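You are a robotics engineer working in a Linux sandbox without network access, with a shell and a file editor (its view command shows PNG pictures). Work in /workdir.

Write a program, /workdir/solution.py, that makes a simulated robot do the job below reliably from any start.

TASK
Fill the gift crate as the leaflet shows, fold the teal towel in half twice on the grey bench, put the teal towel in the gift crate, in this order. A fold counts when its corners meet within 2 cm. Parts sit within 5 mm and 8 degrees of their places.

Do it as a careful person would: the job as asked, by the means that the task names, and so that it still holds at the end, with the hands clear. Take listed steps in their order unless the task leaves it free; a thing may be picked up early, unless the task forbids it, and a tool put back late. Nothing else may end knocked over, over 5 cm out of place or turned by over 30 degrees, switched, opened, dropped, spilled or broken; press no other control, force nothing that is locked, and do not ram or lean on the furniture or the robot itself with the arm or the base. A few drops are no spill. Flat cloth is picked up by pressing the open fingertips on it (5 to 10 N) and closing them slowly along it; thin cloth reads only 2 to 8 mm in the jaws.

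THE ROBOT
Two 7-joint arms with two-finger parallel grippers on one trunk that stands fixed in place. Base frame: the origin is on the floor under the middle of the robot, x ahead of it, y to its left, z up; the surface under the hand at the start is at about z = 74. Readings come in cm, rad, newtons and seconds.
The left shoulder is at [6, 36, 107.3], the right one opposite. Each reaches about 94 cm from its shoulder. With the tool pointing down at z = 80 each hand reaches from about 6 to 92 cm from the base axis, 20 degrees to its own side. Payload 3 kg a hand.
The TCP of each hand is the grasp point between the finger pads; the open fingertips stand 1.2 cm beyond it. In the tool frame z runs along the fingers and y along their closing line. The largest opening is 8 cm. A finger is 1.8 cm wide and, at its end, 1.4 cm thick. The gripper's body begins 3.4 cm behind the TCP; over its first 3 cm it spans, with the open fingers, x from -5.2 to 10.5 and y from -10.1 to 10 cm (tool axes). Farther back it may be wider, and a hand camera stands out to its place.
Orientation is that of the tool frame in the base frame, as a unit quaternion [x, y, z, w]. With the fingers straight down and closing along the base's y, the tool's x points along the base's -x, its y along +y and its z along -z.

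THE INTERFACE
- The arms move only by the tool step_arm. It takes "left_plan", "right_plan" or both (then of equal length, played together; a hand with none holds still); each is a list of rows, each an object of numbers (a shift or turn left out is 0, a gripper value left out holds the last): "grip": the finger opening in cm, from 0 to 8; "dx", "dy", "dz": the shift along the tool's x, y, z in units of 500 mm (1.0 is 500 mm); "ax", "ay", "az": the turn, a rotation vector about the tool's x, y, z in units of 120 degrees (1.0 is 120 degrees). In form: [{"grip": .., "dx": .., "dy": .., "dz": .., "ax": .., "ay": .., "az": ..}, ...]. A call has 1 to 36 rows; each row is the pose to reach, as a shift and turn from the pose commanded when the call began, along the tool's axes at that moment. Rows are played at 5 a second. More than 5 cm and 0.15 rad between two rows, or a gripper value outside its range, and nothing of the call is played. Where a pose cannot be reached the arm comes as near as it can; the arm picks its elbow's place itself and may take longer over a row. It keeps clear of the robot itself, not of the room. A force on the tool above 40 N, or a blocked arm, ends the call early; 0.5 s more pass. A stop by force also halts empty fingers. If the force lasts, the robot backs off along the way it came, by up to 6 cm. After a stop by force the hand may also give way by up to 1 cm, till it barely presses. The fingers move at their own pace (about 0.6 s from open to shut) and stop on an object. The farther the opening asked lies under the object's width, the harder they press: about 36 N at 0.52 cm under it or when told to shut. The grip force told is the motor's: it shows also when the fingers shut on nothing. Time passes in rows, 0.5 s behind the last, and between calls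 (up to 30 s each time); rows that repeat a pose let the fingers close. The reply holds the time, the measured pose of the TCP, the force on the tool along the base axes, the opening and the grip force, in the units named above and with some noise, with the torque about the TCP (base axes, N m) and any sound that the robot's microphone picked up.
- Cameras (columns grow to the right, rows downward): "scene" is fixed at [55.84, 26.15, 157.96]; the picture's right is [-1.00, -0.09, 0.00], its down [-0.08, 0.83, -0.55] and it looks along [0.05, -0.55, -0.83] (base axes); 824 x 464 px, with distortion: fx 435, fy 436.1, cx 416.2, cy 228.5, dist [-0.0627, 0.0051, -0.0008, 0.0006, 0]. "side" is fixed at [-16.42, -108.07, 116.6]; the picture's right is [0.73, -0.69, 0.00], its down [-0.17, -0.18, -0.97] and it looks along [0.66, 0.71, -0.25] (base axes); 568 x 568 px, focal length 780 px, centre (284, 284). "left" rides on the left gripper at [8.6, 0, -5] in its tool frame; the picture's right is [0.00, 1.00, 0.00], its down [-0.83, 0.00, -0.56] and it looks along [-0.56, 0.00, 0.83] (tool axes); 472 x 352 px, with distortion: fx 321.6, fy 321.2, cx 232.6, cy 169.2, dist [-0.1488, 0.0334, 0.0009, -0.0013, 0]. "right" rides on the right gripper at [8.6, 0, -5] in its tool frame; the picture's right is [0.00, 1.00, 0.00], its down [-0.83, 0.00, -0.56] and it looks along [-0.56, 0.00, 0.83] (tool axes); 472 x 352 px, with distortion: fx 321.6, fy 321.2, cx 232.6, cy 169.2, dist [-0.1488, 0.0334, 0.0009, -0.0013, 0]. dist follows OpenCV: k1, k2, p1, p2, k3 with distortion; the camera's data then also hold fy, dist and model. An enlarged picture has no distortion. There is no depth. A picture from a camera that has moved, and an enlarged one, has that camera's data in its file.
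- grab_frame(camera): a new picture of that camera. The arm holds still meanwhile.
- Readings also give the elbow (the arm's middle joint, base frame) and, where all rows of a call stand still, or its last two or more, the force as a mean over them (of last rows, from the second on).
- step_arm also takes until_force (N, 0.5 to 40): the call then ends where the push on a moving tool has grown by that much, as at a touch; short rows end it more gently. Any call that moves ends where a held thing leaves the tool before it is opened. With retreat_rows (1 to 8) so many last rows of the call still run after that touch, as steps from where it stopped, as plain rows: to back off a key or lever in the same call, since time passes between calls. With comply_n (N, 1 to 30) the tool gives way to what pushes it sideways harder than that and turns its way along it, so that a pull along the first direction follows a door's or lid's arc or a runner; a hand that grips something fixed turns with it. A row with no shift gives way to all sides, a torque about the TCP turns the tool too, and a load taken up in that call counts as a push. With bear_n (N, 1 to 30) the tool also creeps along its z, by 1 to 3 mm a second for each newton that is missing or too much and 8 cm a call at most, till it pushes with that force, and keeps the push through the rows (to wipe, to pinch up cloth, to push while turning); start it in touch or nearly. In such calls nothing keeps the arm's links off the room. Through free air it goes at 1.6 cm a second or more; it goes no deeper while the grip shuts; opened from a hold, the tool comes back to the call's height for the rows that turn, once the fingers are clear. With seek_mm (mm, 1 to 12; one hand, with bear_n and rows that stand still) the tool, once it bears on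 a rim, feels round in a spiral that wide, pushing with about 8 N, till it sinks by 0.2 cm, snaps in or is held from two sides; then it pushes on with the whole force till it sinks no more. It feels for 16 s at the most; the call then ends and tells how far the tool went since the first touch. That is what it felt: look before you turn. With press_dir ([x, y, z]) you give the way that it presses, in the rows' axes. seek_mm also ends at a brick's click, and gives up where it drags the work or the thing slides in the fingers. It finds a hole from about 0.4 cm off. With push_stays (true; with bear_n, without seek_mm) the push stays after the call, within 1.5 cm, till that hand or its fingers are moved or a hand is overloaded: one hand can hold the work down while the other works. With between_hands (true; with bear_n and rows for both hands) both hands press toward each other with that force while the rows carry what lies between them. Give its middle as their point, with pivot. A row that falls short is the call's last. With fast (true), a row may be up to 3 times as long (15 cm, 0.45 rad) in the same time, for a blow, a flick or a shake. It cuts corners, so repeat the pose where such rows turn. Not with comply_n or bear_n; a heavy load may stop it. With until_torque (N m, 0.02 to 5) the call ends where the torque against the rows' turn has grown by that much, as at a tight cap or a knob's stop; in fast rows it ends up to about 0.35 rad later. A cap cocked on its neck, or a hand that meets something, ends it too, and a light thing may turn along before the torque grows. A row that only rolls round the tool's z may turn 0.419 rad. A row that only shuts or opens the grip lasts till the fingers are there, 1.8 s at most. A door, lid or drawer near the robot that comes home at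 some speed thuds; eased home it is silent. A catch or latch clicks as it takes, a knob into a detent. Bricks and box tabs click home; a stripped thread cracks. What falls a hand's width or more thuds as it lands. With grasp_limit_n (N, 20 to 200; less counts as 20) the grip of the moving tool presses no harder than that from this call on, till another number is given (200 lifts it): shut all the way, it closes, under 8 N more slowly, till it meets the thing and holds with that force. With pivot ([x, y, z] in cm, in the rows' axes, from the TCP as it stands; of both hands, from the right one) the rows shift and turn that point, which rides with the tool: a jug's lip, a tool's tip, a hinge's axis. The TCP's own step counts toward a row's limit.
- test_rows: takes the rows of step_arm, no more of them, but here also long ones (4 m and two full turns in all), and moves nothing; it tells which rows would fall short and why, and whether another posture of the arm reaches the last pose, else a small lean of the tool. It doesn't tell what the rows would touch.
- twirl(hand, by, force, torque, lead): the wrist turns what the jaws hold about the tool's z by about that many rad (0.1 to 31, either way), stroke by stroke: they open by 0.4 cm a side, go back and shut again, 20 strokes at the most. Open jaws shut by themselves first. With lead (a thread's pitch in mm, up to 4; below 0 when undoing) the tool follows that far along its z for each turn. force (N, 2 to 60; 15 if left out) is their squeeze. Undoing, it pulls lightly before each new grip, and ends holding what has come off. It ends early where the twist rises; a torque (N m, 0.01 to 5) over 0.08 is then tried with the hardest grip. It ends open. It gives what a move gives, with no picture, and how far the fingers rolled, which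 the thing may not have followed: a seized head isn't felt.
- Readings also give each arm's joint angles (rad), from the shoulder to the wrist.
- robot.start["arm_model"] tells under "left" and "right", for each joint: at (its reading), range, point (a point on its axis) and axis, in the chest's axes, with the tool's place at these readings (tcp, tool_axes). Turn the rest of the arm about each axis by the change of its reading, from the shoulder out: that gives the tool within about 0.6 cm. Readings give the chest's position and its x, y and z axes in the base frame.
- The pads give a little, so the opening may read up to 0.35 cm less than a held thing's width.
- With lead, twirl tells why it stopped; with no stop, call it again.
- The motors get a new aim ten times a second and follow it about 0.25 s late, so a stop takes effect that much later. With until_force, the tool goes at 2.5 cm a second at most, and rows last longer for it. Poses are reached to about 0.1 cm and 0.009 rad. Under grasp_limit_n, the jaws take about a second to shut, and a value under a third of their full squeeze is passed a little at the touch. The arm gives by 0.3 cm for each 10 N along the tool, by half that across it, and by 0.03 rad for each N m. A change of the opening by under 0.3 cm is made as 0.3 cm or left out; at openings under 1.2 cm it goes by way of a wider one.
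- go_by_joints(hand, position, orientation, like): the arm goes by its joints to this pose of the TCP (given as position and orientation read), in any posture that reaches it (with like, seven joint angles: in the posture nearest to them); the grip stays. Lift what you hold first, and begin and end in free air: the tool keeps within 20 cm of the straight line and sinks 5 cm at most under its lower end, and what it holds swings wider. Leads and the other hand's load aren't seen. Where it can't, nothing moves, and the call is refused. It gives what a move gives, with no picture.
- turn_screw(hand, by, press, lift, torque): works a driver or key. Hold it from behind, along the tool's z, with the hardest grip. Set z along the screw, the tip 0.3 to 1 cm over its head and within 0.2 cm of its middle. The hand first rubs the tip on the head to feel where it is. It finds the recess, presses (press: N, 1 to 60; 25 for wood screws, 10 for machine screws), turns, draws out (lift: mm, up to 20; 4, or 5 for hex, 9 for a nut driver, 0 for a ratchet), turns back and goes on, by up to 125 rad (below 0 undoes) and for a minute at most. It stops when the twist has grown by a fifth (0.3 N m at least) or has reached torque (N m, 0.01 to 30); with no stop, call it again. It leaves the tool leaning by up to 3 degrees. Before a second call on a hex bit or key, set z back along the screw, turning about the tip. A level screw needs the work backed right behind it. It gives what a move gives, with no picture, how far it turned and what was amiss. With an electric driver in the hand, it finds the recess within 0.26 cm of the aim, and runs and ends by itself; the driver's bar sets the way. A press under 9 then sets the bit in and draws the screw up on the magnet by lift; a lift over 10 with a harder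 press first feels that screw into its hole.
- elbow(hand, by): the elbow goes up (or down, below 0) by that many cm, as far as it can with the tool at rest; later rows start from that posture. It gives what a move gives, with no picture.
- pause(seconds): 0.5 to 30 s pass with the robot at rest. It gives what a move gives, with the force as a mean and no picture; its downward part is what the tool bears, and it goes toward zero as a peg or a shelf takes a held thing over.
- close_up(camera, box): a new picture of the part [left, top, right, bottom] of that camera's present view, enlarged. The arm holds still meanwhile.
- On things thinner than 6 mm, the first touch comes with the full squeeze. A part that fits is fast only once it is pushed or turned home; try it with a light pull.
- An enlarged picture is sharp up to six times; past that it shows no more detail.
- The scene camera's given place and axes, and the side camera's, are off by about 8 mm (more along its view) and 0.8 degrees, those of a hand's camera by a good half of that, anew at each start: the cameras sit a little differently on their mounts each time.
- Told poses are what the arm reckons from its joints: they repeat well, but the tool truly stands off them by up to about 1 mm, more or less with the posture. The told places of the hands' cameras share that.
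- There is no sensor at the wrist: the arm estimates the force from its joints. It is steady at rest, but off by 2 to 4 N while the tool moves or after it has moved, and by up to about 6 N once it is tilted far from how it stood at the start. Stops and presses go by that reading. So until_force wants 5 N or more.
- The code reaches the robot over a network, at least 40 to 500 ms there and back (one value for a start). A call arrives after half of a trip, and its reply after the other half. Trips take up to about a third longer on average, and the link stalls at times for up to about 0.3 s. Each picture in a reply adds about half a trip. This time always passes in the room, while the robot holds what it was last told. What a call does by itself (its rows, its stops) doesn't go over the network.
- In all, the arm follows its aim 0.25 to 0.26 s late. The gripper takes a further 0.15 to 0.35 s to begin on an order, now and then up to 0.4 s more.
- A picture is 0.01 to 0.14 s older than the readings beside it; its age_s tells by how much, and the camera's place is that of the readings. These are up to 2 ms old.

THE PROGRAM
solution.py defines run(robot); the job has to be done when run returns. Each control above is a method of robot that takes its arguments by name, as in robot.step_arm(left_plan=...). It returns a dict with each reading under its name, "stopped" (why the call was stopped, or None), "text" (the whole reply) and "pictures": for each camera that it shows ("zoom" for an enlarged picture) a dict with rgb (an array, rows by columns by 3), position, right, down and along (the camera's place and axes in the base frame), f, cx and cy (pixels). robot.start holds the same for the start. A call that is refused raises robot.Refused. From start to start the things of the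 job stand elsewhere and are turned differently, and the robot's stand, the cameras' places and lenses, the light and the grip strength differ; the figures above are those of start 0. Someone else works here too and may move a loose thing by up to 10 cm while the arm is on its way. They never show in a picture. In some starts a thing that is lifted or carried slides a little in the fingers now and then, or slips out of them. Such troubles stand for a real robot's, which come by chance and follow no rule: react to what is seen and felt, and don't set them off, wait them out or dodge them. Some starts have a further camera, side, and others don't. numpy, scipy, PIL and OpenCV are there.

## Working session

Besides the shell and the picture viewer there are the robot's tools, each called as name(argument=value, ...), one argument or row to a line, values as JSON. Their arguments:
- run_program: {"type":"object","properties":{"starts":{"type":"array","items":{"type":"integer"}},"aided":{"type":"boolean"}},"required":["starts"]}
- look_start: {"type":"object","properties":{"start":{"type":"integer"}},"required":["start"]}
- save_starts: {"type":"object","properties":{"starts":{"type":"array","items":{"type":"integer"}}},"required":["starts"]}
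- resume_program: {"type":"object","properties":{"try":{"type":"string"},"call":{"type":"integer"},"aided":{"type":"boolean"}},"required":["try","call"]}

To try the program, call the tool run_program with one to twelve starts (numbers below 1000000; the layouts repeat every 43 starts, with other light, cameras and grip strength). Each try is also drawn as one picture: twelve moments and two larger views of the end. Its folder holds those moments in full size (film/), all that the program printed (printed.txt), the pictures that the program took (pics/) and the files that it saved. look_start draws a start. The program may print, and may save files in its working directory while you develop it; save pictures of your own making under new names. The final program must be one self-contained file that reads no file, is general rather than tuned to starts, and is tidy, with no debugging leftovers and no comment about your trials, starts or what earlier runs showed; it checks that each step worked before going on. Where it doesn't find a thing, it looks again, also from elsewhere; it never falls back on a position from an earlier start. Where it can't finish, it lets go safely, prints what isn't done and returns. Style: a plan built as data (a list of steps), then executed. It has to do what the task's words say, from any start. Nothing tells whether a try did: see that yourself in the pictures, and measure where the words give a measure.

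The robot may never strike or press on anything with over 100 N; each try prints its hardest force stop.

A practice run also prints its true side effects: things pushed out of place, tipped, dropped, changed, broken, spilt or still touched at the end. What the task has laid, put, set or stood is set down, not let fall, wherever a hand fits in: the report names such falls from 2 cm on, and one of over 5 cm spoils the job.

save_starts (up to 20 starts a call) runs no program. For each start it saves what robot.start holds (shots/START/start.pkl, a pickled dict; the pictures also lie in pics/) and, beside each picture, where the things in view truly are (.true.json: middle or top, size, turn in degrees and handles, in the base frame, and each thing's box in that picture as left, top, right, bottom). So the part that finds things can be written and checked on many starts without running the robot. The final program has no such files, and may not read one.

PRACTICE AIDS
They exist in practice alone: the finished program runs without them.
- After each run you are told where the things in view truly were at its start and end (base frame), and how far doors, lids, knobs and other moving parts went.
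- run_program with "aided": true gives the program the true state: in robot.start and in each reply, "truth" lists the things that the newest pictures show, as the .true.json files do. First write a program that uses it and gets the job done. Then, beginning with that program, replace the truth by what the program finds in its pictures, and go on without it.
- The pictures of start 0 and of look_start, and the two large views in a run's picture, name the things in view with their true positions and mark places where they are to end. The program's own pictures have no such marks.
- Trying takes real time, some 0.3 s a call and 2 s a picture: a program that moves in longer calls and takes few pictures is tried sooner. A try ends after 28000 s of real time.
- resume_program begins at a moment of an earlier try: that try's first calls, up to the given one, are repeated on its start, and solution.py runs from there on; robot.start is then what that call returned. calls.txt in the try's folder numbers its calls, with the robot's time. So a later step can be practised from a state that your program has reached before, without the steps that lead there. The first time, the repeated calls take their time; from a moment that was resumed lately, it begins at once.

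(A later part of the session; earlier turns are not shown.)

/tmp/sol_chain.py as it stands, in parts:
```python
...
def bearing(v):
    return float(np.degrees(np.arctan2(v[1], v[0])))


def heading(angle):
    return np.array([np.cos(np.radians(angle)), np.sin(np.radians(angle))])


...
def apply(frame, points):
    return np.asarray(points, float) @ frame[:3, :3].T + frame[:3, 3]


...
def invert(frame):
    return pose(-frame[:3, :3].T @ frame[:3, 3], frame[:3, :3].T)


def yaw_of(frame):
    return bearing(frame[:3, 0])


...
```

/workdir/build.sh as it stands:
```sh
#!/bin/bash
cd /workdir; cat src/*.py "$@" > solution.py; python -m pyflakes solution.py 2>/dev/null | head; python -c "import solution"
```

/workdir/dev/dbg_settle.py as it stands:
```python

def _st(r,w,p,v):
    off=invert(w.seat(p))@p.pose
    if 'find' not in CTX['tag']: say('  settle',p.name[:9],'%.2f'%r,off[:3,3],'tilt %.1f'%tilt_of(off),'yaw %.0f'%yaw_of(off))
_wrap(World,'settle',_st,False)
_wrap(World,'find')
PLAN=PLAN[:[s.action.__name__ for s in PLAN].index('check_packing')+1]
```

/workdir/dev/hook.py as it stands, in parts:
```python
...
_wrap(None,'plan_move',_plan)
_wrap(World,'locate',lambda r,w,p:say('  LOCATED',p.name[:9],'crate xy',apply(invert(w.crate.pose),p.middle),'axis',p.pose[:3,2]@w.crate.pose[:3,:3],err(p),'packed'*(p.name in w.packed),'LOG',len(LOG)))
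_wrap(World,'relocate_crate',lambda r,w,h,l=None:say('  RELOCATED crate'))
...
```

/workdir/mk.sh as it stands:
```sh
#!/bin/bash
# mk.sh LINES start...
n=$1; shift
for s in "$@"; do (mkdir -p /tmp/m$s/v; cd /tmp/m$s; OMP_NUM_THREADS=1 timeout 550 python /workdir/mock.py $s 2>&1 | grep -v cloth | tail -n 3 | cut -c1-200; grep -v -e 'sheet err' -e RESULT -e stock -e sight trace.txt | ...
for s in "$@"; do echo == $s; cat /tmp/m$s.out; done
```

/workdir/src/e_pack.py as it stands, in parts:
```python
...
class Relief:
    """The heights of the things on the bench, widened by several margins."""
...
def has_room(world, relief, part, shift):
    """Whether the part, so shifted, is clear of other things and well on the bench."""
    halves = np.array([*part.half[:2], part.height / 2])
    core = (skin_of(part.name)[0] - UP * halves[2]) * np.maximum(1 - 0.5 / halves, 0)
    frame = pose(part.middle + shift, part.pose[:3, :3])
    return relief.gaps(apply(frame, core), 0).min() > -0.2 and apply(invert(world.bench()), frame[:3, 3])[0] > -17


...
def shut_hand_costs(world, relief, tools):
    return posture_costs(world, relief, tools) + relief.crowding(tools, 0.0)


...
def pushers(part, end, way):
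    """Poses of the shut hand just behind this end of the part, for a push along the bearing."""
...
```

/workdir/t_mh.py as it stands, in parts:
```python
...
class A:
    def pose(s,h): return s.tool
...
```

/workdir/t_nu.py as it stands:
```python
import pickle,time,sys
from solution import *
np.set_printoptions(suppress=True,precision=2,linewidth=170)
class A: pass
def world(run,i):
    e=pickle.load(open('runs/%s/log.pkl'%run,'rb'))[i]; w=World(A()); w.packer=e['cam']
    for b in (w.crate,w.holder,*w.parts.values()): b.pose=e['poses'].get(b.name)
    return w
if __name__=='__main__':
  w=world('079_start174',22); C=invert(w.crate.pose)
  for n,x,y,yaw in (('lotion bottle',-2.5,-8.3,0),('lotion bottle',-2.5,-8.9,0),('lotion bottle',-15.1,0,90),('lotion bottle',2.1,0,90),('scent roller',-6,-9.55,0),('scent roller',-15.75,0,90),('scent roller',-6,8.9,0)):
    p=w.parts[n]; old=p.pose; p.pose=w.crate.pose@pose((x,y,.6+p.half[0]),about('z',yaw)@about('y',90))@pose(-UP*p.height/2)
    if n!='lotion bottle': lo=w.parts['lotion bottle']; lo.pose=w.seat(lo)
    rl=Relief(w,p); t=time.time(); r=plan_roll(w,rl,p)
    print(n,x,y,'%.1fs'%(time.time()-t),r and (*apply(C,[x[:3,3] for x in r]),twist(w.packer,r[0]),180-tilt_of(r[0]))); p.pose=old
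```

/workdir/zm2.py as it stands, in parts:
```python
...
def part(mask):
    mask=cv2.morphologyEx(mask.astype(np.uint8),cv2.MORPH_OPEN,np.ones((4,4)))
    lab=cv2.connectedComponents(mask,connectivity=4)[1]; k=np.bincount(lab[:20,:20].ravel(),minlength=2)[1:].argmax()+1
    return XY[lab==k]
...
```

run_program(
  starts=[172,180,183,175,174,177,186,190],
  aided=true,
)

```text
start 172: the program ran to its end; ended at 392 s after 129 calls; force stops 0; side effects: none; picture: runs/080_start172/film.png
truly, at the start (base frame, cm): gift crate middle [63.9, -24.0, 76.5], turned -94.0 degrees; small shampoo bottle middle [67.9, -47.7, 78.8], turned -90.0 degrees; small body wash bottle middle [73.6, -44.5, 78.8], turned -90.0 degrees; small lotion bottle middle [67.9, -41.3, 78.8], turned -90.0 degrees; hand cream jar middle [51.2, -41.8, 76.6], turned -90.0 degrees; guest soap carton middle [62.2, -44.5, 77.5], turned -90.0 degrees; lip balm middle [56.9, -46.6, 77.7], turned -167.0 degrees; scent roller middle [57.0, -40.3, 78.4], turned -90.0 degrees; nail brush carton middle [58.1, -53.3, 76.6], turned 151.0 degrees; gift card middle [78.9, -44.5, 78.9], turned -90.0 degrees; teal towel middle [64.5, 0.4, 76.1], its own corners [[57.9, -1.8, 77.0], [63.5, 4.5, 74.2], [56.6, 4.3, 74.3], [73.5, -10.3, 74.3]], 25% lying open; grey bench top [83.5, -38.5, 74.0], turned -90.0 degrees; gift crate top [57.4, -23.5, 74.6], turned -94.0 degrees; toiletries holder middle [64.1, -44.5, 75.7], turned -90.0 degrees
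truly, at the end (base frame, cm): gift crate middle [63.9, -24.0, 76.5], turned -94.0 degrees; small shampoo bottle middle [67.9, -47.7, 78.8], turned -90.0 degrees; small body wash bottle middle [73.6, -44.5, 78.8], turned -90.0 degrees; small lotion bottle middle [67.9, -41.3, 78.8], turned -90.0 degrees; hand cream jar middle [51.2, -41.8, 76.6], turned -90.0 degrees; guest soap carton middle [62.2, -44.5, 77.5], turned -90.0 degrees; lip balm middle [56.9, -46.6, 77.7], turned -167.0 degrees; scent roller middle [58.8, -35.7, 75.0], turned -94.0 degrees; nail brush carton middle [58.1, -53.3, 76.6], turned 151.0 degrees; gift card middle [78.9, -44.5, 78.9], turned -90.0 degrees; teal towel middle [64.5, 0.4, 76.1], its own corners [[57.9, -1.8, 77.0], [63.5, 4.5, 74.2], [56.6, 4.3, 74.3], [73.5, -10.3, 74.3]], 25% lying open; gift crate top [57.4, -23.5, 74.6], turned -94.0 degrees; toiletries holder middle [64.1, -44.5, 75.7], turned -90.0 degrees
Trouble: the scent roller cannot be brought into its place.
Not done: place

start 180: the program ran to its end; ended at 211 s after 95 calls; force stops 0; side effects: none; picture: runs/080_start180/film.png
truly, at the start (base frame, cm): gift crate middle [73.6, -18.8, 76.5], turned -92.0 degrees; small shampoo bottle middle [77.9, -42.7, 78.8], turned -90.0 degrees; small body wash bottle middle [83.6, -39.5, 78.8], turned -90.0 degrees; small lotion bottle middle [77.9, -36.3, 78.8], turned -90.0 degrees; hand cream jar middle [61.2, -36.8, 76.6], turned -90.0 degrees; guest soap carton middle [72.2, -39.5, 77.5], turned -90.0 degrees; lip balm middle [59.3, -48.2, 77.3], turned 131.0 degrees; scent roller middle [67.0, -35.3, 78.4], turned -90.0 degrees; nail brush carton middle [67.0, -42.0, 77.0],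 turned -90.0 degrees; gift card middle [88.9, -39.5, 78.9], turned -90.0 degrees; teal towel middle [72.9, 10.3, 76.2], its own corners [[68.0, 4.9, 76.0], [70.1, 13.2, 74.2], [64.9, 10.4, 74.3], [85.8, 5.0, 74.3]], 23% lying open; grey bench top [93.5, -33.5, 74.0], turned -90.0 degrees; gift crate top [67.1, -18.6, 74.6], turned -92.0 degrees; toiletries holder middle [74.1, -39.5, 75.7], turned -90.0 degrees
truly, at the end (base frame, cm): gift crate middle [73.5, -18.8, 76.5], turned -92.0 degrees; small shampoo bottle middle [86.2, -11.1, 79.4], turned -86.0 degrees; small body wash bottle middle [83.6, -39.5, 78.8], turned -90.0 degrees; small lotion bottle middle [77.9, -36.3, 78.8], turned -90.0 degrees; hand cream jar middle [61.2, -36.8, 76.6], turned -90.0 degrees; guest soap carton middle [72.2, -39.5, 77.5], turned -90.0 degrees; lip balm middle [59.3, -48.2, 77.3], turned 131.0 degrees; scent roller middle [67.0, -35.3, 78.4], turned -90.0 degrees; nail brush carton middle [67.0, -42.0, 77.0], turned -90.0 degrees; gift card middle [88.9, -39.5, 78.9], turned -90.0 degrees; teal towel middle [72.9, 10.3, 76.2], its own corners [[68.0, 4.9, 76.0], [70.1, 13.2, 74.2], [64.9, 10.4, 74.3], [85.8, 5.0, 74.3]], 23% lying open; grey bench top [93.5, -33.5, 74.0], turned -90.0 degrees; gift crate top [67.0, -18.6, 74.6], turned -92.0 degrees
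All steps were carried out.

start 183: the program ran to its end; ended at 260 s after 106 calls; force stops 0; side effects: none; picture: runs/080_start183/film.png
truly, at the start (base frame, cm): gift crate middle [60.1, -19.5, 76.5], turned -90.0 degrees; small shampoo bottle middle [62.9, -42.7, 78.8], turned -90.0 degrees; small body wash bottle middle [68.6, -39.5, 78.8], turned -90.0 degrees; small lotion bottle middle [62.9, -36.3, 78.8], turned -90.0 degrees; hand cream jar middle [40.1, -37.6, 76.2], turned -62.0 degrees; guest soap carton middle [57.2, -39.5, 77.5], turned -90.0 degrees; lip balm middle [52.0, -41.2, 77.7], turned 98.0 degrees; scent roller middle [52.0, -35.3, 78.4], turned -90.0 degrees; nail brush carton middle [46.3, -47.9, 76.6], turned -13.0 degrees; gift card middle [73.9, -39.5, 78.9], turned -90.0 degrees; teal towel middle [59.9, 5.2, 76.1], its own corners [[54.9, -0.2, 75.9], [56.9, 8.3, 74.2], [52.3, 4.7, 74.3], [72.3, -1.6, 74.4]], 24% lying open; grey bench top [78.5, -33.5, 74.0], turned -90.0 degrees; gift crate top [53.6, -19.5, 74.6], turned -90.0 degrees; toiletries holder middle [59.1, -39.5, 75.7], turned -90.0 degrees
truly, at the end (base frame, cm): gift crate middle [60.0, -19.5, 76.5], turned -90.0 degrees; small shampoo bottle middle [72.5, -11.3, 79.4], turned 124.0 degrees; small body wash bottle middle [68.6, -39.5, 78.8], turned -90.0 degrees; small lotion bottle middle [62.9, -36.4, 78.8], turned -90.0 degrees; hand cream jar middle [40.1, -37.6, 76.2], turned -62.0 degrees; guest soap carton middle [57.2, -39.5, 77.5], turned -90.0 degrees; lip balm middle [51.9, -41.2, 77.7], turned 98.0 degrees; scent roller middle [52.0, -35.3, 78.4], turned -90.0 degrees; nail brush carton middle [46.3, -47.9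, 76.6], turned -13.0 degrees; gift card middle [73.9, -39.5, 78.9], turned -90.0 degrees; teal towel middle [59.9, 5.2, 76.1], its own corners [[54.9, -0.2, 75.9], [56.9, 8.3, 74.2], [52.3, 4.7, 74.3], [72.3, -1.6, 74.4]], 24% lying open; grey bench top [78.5, -33.5, 74.0], turned -90.0 degrees; gift crate top [53.5, -19.4, 74.6], turned -90.0 degrees; toiletries holder middle [59.1, -39.6, 75.7], turned -90.0 degrees
All steps were carried out.

start 175: the program ran to its end; ended at 234 s after 101 calls; force stops 0; side effects: none; picture: runs/080_start175/film.png
truly, at the start (base frame, cm): gift crate middle [60.0, -24.7, 76.5], turned -87.0 degrees; small shampoo bottle middle [62.9, -47.7, 78.8], turned -90.0 degrees; small body wash bottle middle [68.6, -44.5, 78.8], turned -90.0 degrees; small lotion bottle middle [62.9, -41.3, 78.8], turned -90.0 degrees; hand cream jar middle [46.2, -41.8, 76.6], turned -90.0 degrees; guest soap carton middle [57.2, -44.5, 77.5], turned -90.0 degrees; lip balm middle [51.3, -52.9, 77.3], turned 103.0 degrees; scent roller middle [52.0, -40.3, 78.4], turned -90.0 degrees; nail brush carton middle [52.0, -47.0, 77.0], turned -90.0 degrees; gift card middle [73.9, -44.5, 78.9], turned -90.0 degrees; teal towel middle [53.1, 9.6, 76.1], its own corners [[46.1, 5.9, 75.2], [50.8, 12.8, 74.2], [46.1, 13.9, 74.3], [65.5, 2.2, 74.3]], 24% lying open; grey bench top [78.5, -38.5, 74.0], turned -90.0 degrees; gift crate top [53.5, -25.0, 74.6], turned -87.0 degrees; toiletries holder middle [59.1, -44.5, 75.7], turned -90.0 degrees
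truly, at the end (base frame, cm): gift crate middle [59.9, -24.6, 76.5], turned -87.0 degrees; small shampoo bottle middle [62.9, -47.7, 78.8], turned -90.0 degrees; small body wash bottle middle [68.6, -44.5, 78.8], turned -90.0 degrees; small lotion bottle middle [72.4, -25.6, 79.4], turned 43.0 degrees; hand cream jar middle [46.2, -41.8, 76.6], turned -90.0 degrees; guest soap carton middle [57.2, -44.5, 77.5], turned -90.0 degrees; lip balm middle [51.3, -52.9, 77.3], turned 103.0 degrees; scent roller middle [52.0, -40.3, 78.4], turned -90.0 degrees; nail brush carton middle [52.0, -47.0, 77.0], turned -90.0 degrees; gift card middle [73.9, -44.5, 78.9], turned -90.0 degrees; teal towel middle [53.1, 9.6, 76.1], its own corners [[46.1, 5.9, 75.2], [50.8, 12.8, 74.2], [46.1, 13.9, 74.3], [65.5, 2.2, 74.3]], 24% lying open; grey bench top [78.5, -38.5, 74.0], turned -90.0 degrees; gift crate top [53.4, -24.9, 74.6], turned -87.0 degrees; toiletries holder middle [59.1, -44.5, 75.7], turned -90.0 degrees
All steps were carried out.

start 174: the program ran to its end; ended at 164 s after 85 calls; force stops 0; side effects: none; picture: runs/080_start174/film.png
truly, at the start (base frame, cm): gift crate middle [58.1, -19.9, 76.5], turned -91.0 degrees; small shampoo bottle middle [62.9, -42.7, 78.8], turned -90.0 degrees; small body wash bottle middle [68.6, -39.5, 78.8], turned -90.0 degrees; small lotion bottle middle [62.9, -36.3, 78.8], turned -90.0 degrees; hand cream jar middle [46.2, -36.8, 76.6], turned -90.0 degrees; guest soap carton middle [57.2, -39.5, 77.5], turned -90.0 degrees; lip balm middle [41.8, -46.5, 77.3], turned 54.0 degrees; scent roller middle [52.0, -35.3, 78.4], turned -90.0 degrees; nail brush carton middle [52.0, -42.0,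 77.0], turned -90.0 degrees; gift card middle [73.9, -39.5, 78.9], turned -90.0 degrees; teal towel middle [61.8, 7.8, 76.2], its own corners [[57.5, 2.0, 75.7], [58.7, 10.1, 74.2], [54.0, 7.7, 74.3], [75.6, 3.9, 74.4]], 24% lying open; grey bench top [78.5, -33.5, 74.0], turned -90.0 degrees; gift crate top [51.6, -19.7, 74.6], turned -91.0 degrees; toiletries holder middle [59.0, -39.5, 75.7], turned -90.0 degrees
truly, at the end (base frame, cm): gift crate middle [58.1, -19.9, 76.5], turned -91.0 degrees; small shampoo bottle middle [62.9, -42.7, 78.8], turned -90.0 degrees; small body wash bottle middle [68.6, -39.5, 78.8], turned -90.0 degrees; small lotion bottle middle [70.5, -21.8, 79.4], turned -57.0 degrees; hand cream jar middle [46.2, -36.8, 76.6], turned -90.0 degrees; guest soap carton middle [57.2, -39.5, 77.5], turned -90.0 degrees; lip balm middle [41.8, -46.5, 77.3], turned 54.0 degrees; scent roller middle [52.0, -35.3, 78.4], turned -90.0 degrees; nail brush carton middle [52.0, -42.0, 77.0], turned -90.0 degrees; gift card middle [73.9, -39.5, 78.9], turned -90.0 degrees; teal towel middle [61.8, 7.8, 76.2], its own corners [[57.5, 2.0, 75.7], [58.7, 10.1, 74.2], [54.0, 7.7, 74.3], [75.6, 3.9, 74.4]], 24% lying open; grey bench top [78.5, -33.5, 74.0], turned -90.0 degrees; gift crate top [51.6, -19.7, 74.6], turned -91.0 degrees; toiletries holder middle [59.0, -39.5, 75.7], turned -90.0 degrees
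All steps were carried out.

start 177: the program ran to its end; ended at 215 s after 106 calls; force stops 0; side effects: none; picture: runs/080_start177/film.png
truly, at the start (base frame, cm): gift crate middle [70.1, -20.6, 76.5], turned -91.0 degrees; small shampoo bottle middle [72.8, -43.4, 78.8], turned -91.0 degrees; small body wash bottle middle [78.5, -40.2, 78.8], turned -91.0 degrees; small lotion bottle middle [72.9, -37.0, 78.8], turned -91.0 degrees; hand cream jar middle [56.2, -37.3, 76.6], turned -91.0 degrees; guest soap carton middle [67.1, -40.1, 77.5], turned -91.0 degrees; lip balm middle [56.1, -44.0, 77.7], turned -91.0 degrees; scent roller middle [62.0, -35.8, 78.4], turned -91.0 degrees; nail brush carton middle [61.9, -42.5, 77.0], turned -91.0 degrees; gift card middle [83.8, -40.3, 78.9], turned -91.0 degrees; teal towel middle [67.3, 7.5, 76.1], its own corners [[61.4, 3.4, 76.0], [64.8, 10.5, 74.2], [59.9, 9.2, 74.5], [79.4, -0.2, 74.4]], 23% lying open; grey bench top [88.5, -33.5, 74.0], turned -90.0 degrees; gift crate top [63.6, -20.5, 74.6], turned -91.0 degrees; toiletries holder middle [69.0, -40.1, 75.7], turned -91.0 degrees
truly, at the end (base frame, cm): gift crate middle [70.1, -20.6, 76.5], turned -91.0 degrees; small shampoo bottle middle [72.8, -43.4, 78.8], turned -91.0 degrees; small body wash bottle middle [78.5, -40.2, 78.8], turned -91.0 degrees; small lotion bottle middle [72.9, -37.0, 78.8], turned -91.0 degrees; hand cream jar middle [56.2, -37.3, 76.6], turned -91.0 degrees; guest soap carton middle [67.1, -40.1, 77.5], turned -91.0 degrees; lip balm middle [56.1, -44.0, 77.7], turned -91.0 degrees; scent roller middle [76.6, -22.6, 79.0], turned 26.0 degrees; nail brush carton middle [61.9, -42.5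, 77.0], turned -91.0 degrees; gift card middle [83.8, -40.3, 78.9], turned -91.0 degrees; teal towel middle [67.3, 7.5, 76.1], its own corners [[61.4, 3.4, 76.0], [64.8, 10.5, 74.2], [59.9, 9.2, 74.5], [79.4, -0.2, 74.4]], 23% lying open; grey bench top [88.5, -33.5, 74.0], turned -90.0 degrees; gift crate top [63.6, -20.5, 74.6], turned -91.0 degrees
All steps were carried out.

start 186: the program ran to its end; ended at 172 s after 88 calls; force stops 0; side effects: none; picture: runs/080_start186/film.png
truly, at the start (base frame, cm): gift crate middle [55.7, -24.9, 76.5], turned -89.0 degrees; small shampoo bottle middle [57.9, -47.7, 78.8], turned -90.0 degrees; small body wash bottle middle [63.6, -44.5, 78.8], turned -90.0 degrees; small lotion bottle middle [57.9, -41.3, 78.8], turned -90.0 degrees; hand cream jar middle [41.2, -41.8, 76.6], turned -90.0 degrees; guest soap carton middle [52.2, -44.5, 77.5], turned -90.0 degrees; lip balm middle [51.5, -51.4, 77.3], turned 20.0 degrees; scent roller middle [47.0, -40.3, 78.4], turned -90.0 degrees; nail brush carton middle [45.1, -52.5, 76.6], turned 14.0 degrees; gift card middle [68.9, -44.5, 78.9], turned -90.0 degrees; teal towel middle [53.1, 4.5, 76.2], its own corners [[48.6, -1.0, 76.1], [50.1, 7.2, 74.2], [47.0, 2.6, 74.4], [66.6, -0.5, 74.3]], 24% lying open; grey bench top [73.5, -38.5, 74.0], turned -90.0 degrees; gift crate top [49.2, -25.0, 74.6], turned -89.0 degrees; toiletries holder middle [54.1, -44.5, 75.7], turned -90.0 degrees
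truly, at the end (base frame, cm): gift crate middle [55.7, -25.0, 76.5], turned -89.0 degrees; small shampoo bottle middle [57.9, -47.7, 78.8], turned -90.0 degrees; small body wash bottle middle [68.1, -21.7, 79.4], turned 79.0 degrees; small lotion bottle middle [57.9, -41.3, 78.8], turned -90.0 degrees; hand cream jar middle [41.2, -41.8, 76.6], turned -90.0 degrees; guest soap carton middle [52.2, -44.5, 77.5], turned -90.0 degrees; lip balm middle [51.5, -51.4, 77.3], turned 20.0 degrees; scent roller middle [47.0, -40.3, 78.4], turned -90.0 degrees; nail brush carton middle [45.1, -52.5, 76.6], turned 14.0 degrees; gift card middle [68.9, -44.5, 78.9], turned -90.0 degrees; teal towel middle [53.1, 4.5, 76.2], its own corners [[48.6, -1.0, 76.1], [50.1, 7.2, 74.2], [47.0, 2.6, 74.4], [66.6, -0.5, 74.3]], 24% lying open; grey bench top [73.5, -38.5, 74.0], turned -90.0 degrees; gift crate top [49.2, -25.1, 74.6], turned -89.0 degrees; toiletries holder middle [54.1, -44.5, 75.7], turned -90.0 degrees
All steps were carried out.

start 190: the program ran to its end; ended at 234 s after 107 calls; force stops 0; side effects: none; picture: runs/080_start190/film.png
truly, at the start (base frame, cm): gift crate middle [59.3, -19.9, 76.5], turned -88.0 degrees; small shampoo bottle middle [62.9, -42.7, 78.8], turned -90.0 degrees; small body wash bottle middle [68.6, -39.5, 78.8], turned -90.0 degrees; small lotion bottle middle [75.8, -47.5, 78.4], turned -56.0 degrees; hand cream jar middle [46.2, -36.8, 76.6], turned -90.0 degrees; guest soap carton middle [57.2, -39.5, 77.5], turned -90.0 degrees; lip balm middle [44.0, -51.4, 77.3], turned 8.0 degrees; scent roller middle [52.0, -35.3, 78.4], turned -90.0 degrees; nail brush carton middle [52.0, -42.0, 77.0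], turned -90.0 degrees; gift card middle [73.9, -39.5, 78.9], turned -90.0 degrees; teal towel middle [62.4, 16.8, 76.4], its own corners [[56.6, 12.6, 75.8], [60.6, 19.7, 74.3], [55.7, 22.8, 76.8], [74.5, 9.0, 74.5]], 23% lying open; grey bench top [78.5, -33.5, 74.0], turned -90.0 degrees; gift crate top [52.8, -20.2, 74.6], turned -88.0 degrees; toiletries holder middle [59.0, -39.5, 75.7], turned -90.0 degrees; gift set leaflet middle [95.5, -33.9, 87.3], turned -108.0 degrees
truly, at the end (base frame, cm): gift crate middle [59.3, -19.9, 76.5], turned -88.0 degrees; small shampoo bottle middle [62.9, -42.7, 78.8], turned -90.0 degrees; small body wash bottle middle [68.6, -39.5, 78.8], turned -90.0 degrees; small lotion bottle middle [75.8, -47.5, 78.4], turned -56.0 degrees; hand cream jar middle [46.2, -36.8, 76.6], turned -90.0 degrees; guest soap carton middle [57.2, -39.5, 77.5], turned -90.0 degrees; lip balm middle [44.0, -51.4, 77.3], turned 8.0 degrees; scent roller middle [65.8, -21.5, 79.0], turned -59.0 degrees; nail brush carton middle [52.0, -42.0, 77.0], turned -90.0 degrees; gift card middle [73.9, -39.5, 78.9], turned -90.0 degrees; teal towel middle [62.4, 16.8, 76.4], its own corners [[56.6, 12.6, 75.8], [60.6, 19.7, 74.3], [55.7, 22.8, 76.8], [74.5, 9.0, 74.5]], 23% lying open; gift crate top [52.8, -20.1, 74.6], turned -88.0 degrees; toiletries holder middle [59.0, -39.5, 75.7], turned -90.0 degrees
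All steps were carried out.
```

```bash
cd /workdir; for s in 172 180 183 175 174 177 186 190; do echo == $s; grep -e NUDGE -e PLACE -e LOCATED -e 'STOP..*nudge' -e 'not picked' -e SEEK -e REST -e direct runs/080_start$s/trace.txt | sed 's/array//g; s/crate xy//; s/err.*//' | cut -c1-125 | head -9; done
```

```text
== 172
20|24 PLACE scent roller -3 -12.4 0 5.101397481909214
37|65   LOCATED scent rol  [ -4.32 -12.1    0.92] axis [ 1. -0. -0.] 
37|65   NUDGE plan_roll scent rol None
37|65   NUDGE plan_push scent rol None
44|94   LOCATED scent rol  [ -4.22 -12.09   0.8 ] axis [ 1. -0. -0.] 
44|94   NUDGE plan_roll scent rol None
44|94   NUDGE plan_push scent rol None
52|121   LOCATED scent rol  [ -4.23 -12.07   0.77] axis [ 1.   -0.01 -0.  ] 
52|121   NUDGE plan_roll scent rol None
== 180
19|26 PLACE shampoo bottle -6 8.6 0 5.071769283159006
37|79   LOCATED shampoo b  [-5.92  8.88  2.18] axis [ 1.   -0.01 -0.  ] 
37|79   NUDGE plan_roll shampoo b (([-7.57,  9.3 ,  4.98]), ([-7.59,  6.87,  4.98]), 'tw63', 'lean 0')
48|113   LOCATED shampoo b  [-5.9   7.89  2.26] axis [ 1.   -0.02 -0.  ] 
48|113   NUDGE plan_roll shampoo b (([-7.53,  8.78,  5.06]), ([-7.61,  4.43,  5.06]), 'tw-27', 'lean 0')
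59|143   LOCATED shampoo b  [-5.96  5.91  2.07] axis [ 1.   -0.01 -0.  ] 
59|143 shampoo b c18.7 w2.2 [-0.7  0.  -0.3] tw-20 l17 tw-37 l8 REST dz0.6
72|174 shampoo b c4.4 w3.2 [-0.35  0.   -3.  ] tw-39 l45 tw-4 l45 direct dz0.0
== 183
20|26 PLACE shampoo bottle 5 -12.8 0 5.466189525293771
35|63   LOCATED shampoo b  [  4.9  -12.77   1.51] axis [ 1.    0.02 -0.  ] 
35|63   NUDGE plan_roll shampoo b None
35|63   NUDGE plan_push shampoo b None
42|102   LOCATED shampoo b  [  4.89 -12.8    1.5 ] axis [ 1.    0.01 -0.  ] 
42|102   NUDGE plan_roll shampoo b None
42|102   NUDGE plan_push shampoo b (([ -2.2 , -13.14,   2.78]), ([ 10.29, -13.04,   2.78]), 'tw86', 'lean 20')
59|176   LOCATED shampoo b  [ 16.05 -12.77   1.53] axis [ 1.    0.04 -0.  ] 
59|176 shampoo b c14.1 w3.2 [-0.35  0.   -2.7 ] tw-1 l0 tw-38 l0 REST dz0.6
== 175
20|30 PLACE lotion bottle -14.8 0 90 4.551205347299893
40|81   LOCATED lotion bo  [-14.8   -0.07   2.11] axis [ 0.  1. -0.] 
40|81   NUDGE plan_roll lotion bo (([-15.02,  -1.72,   4.91]), ([-11.98,  -1.72,   4.91]), 'tw80', 'lean 0')
52|121   LOCATED lotion bo  [-13.43  -0.05   2.07] axis [-0.  1.  0.] 
52|121   NUDGE plan_roll lotion bo (([-14.29,  -1.71,   4.87]), ([-9.94, -1.69,  4.87]), 'tw81', 'lean 0')
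64|160   LOCATED lotion bo  [-12.02  -0.04   2.05] axis [-0.  1.  0.] 
64|160 lotion bo c18.3 w2.2 [-0.7  0.  -0.3] tw75 l17 tw-37 l8 REST dz0.6
77|194 lotion bo c4.8 w3.2 [-0.7  0.  -3.6] tw-39 l53 tw-51 l36 direct dz0.4
== 174
20|26 PLACE lotion bottle -3 -8.6 0 5.018269129436332
37|67   LOCATED lotion bo  [-3.15 -8.76  2.13] axis [ 1.  0. -0.] 
37|67   NUDGE plan_roll lotion bo (([-4.8 , -9.31,  4.93]), ([-4.81, -6.61,  4.93]), 'tw81', 'lean 0')
48|104   LOCATED lotion bo  [-3.12 -7.03  2.09] axis [ 1.  0. -0.] 
48|104 lotion bo c18.6 w2.2 [-0.7  0.  -0.3] tw-9 l17 tw-37 l8 REST dz0.6
61|130 lotion bo c4.9 w3.2 [-0.7  0.  -3.6] tw-39 l53 tw-59 l36 direct dz0.4
== 177
19|24 PLACE scent roller -6 -9.3 0 4.762146713077593
35|60   LOCATED scent rol  [-5.86 -9.32  1.56] axis [ 1.    0.01 -0.  ] 
35|60   NUDGE plan_roll scent rol (([-5.86, -9.45,  3.71]), ([-5.88, -7.56,  3.71]), 'tw84', 'lean 0')
46|96   LOCATED scent rol  [-5.9  -8.34  1.53] axis [ 1.    0.01 -0.  ] 
46|96   NUDGE plan_roll scent rol (([-5.9 , -8.88,  3.68]), ([-5.91, -6.18,  3.68]), 'tw83', 'lean 0')
57|128   LOCATED scent rol  [-5.94 -6.8   1.62] axis [ 1.    0.01 -0.  ] 
57|128   NUDGE plan_roll scent rol (([-5.93, -7.67,  3.77]), ([-5.97, -3.32,  3.77]), 'tw-8', 'lean 0')
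68|156   LOCATED scent rol  [-5.93 -4.81  1.55] axis [ 1.    0.01 -0.  ] 
68|156 scent rol c11.1 w1.9 [-0.7  0.  -3.9] tw-10 l8 tw-39 l8 REST dz-0.1
== 186
20|27 PLACE body wash bottle 1.8 2 90 7.110386009729669
35|63   LOCATED body wash  [1.73 1.99 2.16] axis [ 0.03  1.   -0.  ] 
35|63   NUDGE plan_roll body wash (([2.55, 0.31, 4.96]), ([-1.8 ,  0.45,  4.96]), 'tw77', 'lean 0')
46|97   LOCATED body wash  [0.08 2.   2.15] axis [ 0.01  1.   -0.  ] 
46|97 body wash c19.1 w2.2 [-0.7  0.  -0.3] tw72 l17 tw-37 l8 REST dz0.6
59|130 body wash c4.7 w3.2 [-0.7  0.  -3. ] tw-39 l35 tw-87 l54 direct dz0.0
== 190
19|24 PLACE scent roller -15.5 -2 90 4.1814242739090774
36|74   LOCATED scent rol  [-15.63  -2.35   1.57] axis [ 0.  1. -0.] 
36|74   NUDGE plan_roll scent rol (([-15.5 ,  -2.35,   3.72]), ([-14.15,  -2.35,   3.72]), 'tw-17', 'lean 0')
48|109   LOCATED scent rol  [-15.03  -2.38   1.58] axis [ 0.01  1.   -0.  ] 
48|109   NUDGE plan_roll scent rol (([-15.57,  -2.37,   3.73]), ([-12.87,  -2.4 ,   3.73]), 'tw-18', 'lean 0')
59|138   LOCATED scent rol  [-13.95  -2.43   1.58] axis [ 0.  1. -0.] 
59|138   NUDGE plan_roll scent rol (([-14.38,  -2.43,   3.73]), ([-10.9 ,  -2.43,   3.73]), 'tw73', 'lean 0')
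71|173   LOCATED scent rol  [-12.03  -2.41   1.55] axis [-0.  1. -0.] 
71|173 scent rol c12.4 w1.9 [-0.7  0.  -3.9] tw74 l8 tw-39 l8 REST dz-0.1
```

```bash
cd /workdir && ./build.sh; cat > t_nu2.py <<'E'
from t_nu import *
import re
for run,n,i in (('080_start172','scent roller',15),('080_start183','shampoo bottle',15)):
  i=int(re.findall(r'LOCATED.*LOG (\d+)',open('runs/%s/trace.txt'%run).read())[0])
  w=world(run,i); part=w.parts[n]; relief=Relief(w,part); C=invert(w.crate.pose); print(run,apply(C,part.middle),apply(C,w.holder.middle),yaw_of(C@w.holder.pose))
  for slant, sense in product((0,-6,6), (1, -1)):
    axis = sense * part.pose[:3, 2]; way = bearing(axis) + slant
    out, tools = np.append(heading(way), 0), pushers(part, part.middle - axis * part.height/2, way)
    c=shut_hand_costs(w,relief,tools); row=[np.isfinite(c).sum()]; tools=tools[np.isfinite(c)]
    for d in range(1,32):
        if not len(tools): row.append('hand'); break
        if not has_room(w,relief,part,out*d): row.append('room'); break
        c=shut_hand_costs(w,relief,pose(out*(d+.5))@tools); tools=tools[np.isfinite(c)]; row.append(len(tools))
    print(slant,'dir x %.1f'%(C[:3,:3]@out)[0],*row)
E
OMP_NUM_THREADS=1 python t_nu2.py
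```

```text
080_start172 [ -4.32 -12.1    0.92] [  1.6 -20.5   1.7] 4.178372099722978
0 dir x 1.0 16 16 10 8 1 0 hand
0 dir x -1.0 0 hand
-6 dir x 1.0 6 6 6 4 1 0 hand
-6 dir x -1.0 0 hand
6 dir x 1.0 19 10 8 5 room
6 dir x -1.0 0 hand
080_start183 [  4.9  -12.77   1.51] [ -0.97 -20.26   1.7 ] -0.022242109728534198
0 dir x 1.0 2 1 1 1 1 0 hand
0 dir x -1.0 0 hand
-6 dir x 1.0 0 hand
-6 dir x -1.0 0 hand
6 dir x 1.0 0 hand
6 dir x -1.0 0 hand
```

```bash
cd /workdir && ./build.sh dev/hook.py dev/dbg_settle.py && ./mk.sh 0 0 17 && ./build.sh && awk 'length>120' solution.py; python -m pyflakes solution.py; grep -n -i -E "\b(run [0-9]|start [0-9]|trial|debug|TODO)" solution.py; grep -c "open(" solution.py; cp solution.py bak/clean_081.py; cp -r src bak/src17
```

```text
== 0
   release soap carton [-0.02 -0.01  0.42] tilt 0.0 t 178
All steps were carried out.
calls 143 pics 39 75s
== 17
   release soap carton [-0.02  0.    0.01] tilt 0.1 t 179
All steps were carried out.
calls 143 pics 39 62s
0
python3.13: No module named pyflakes
```

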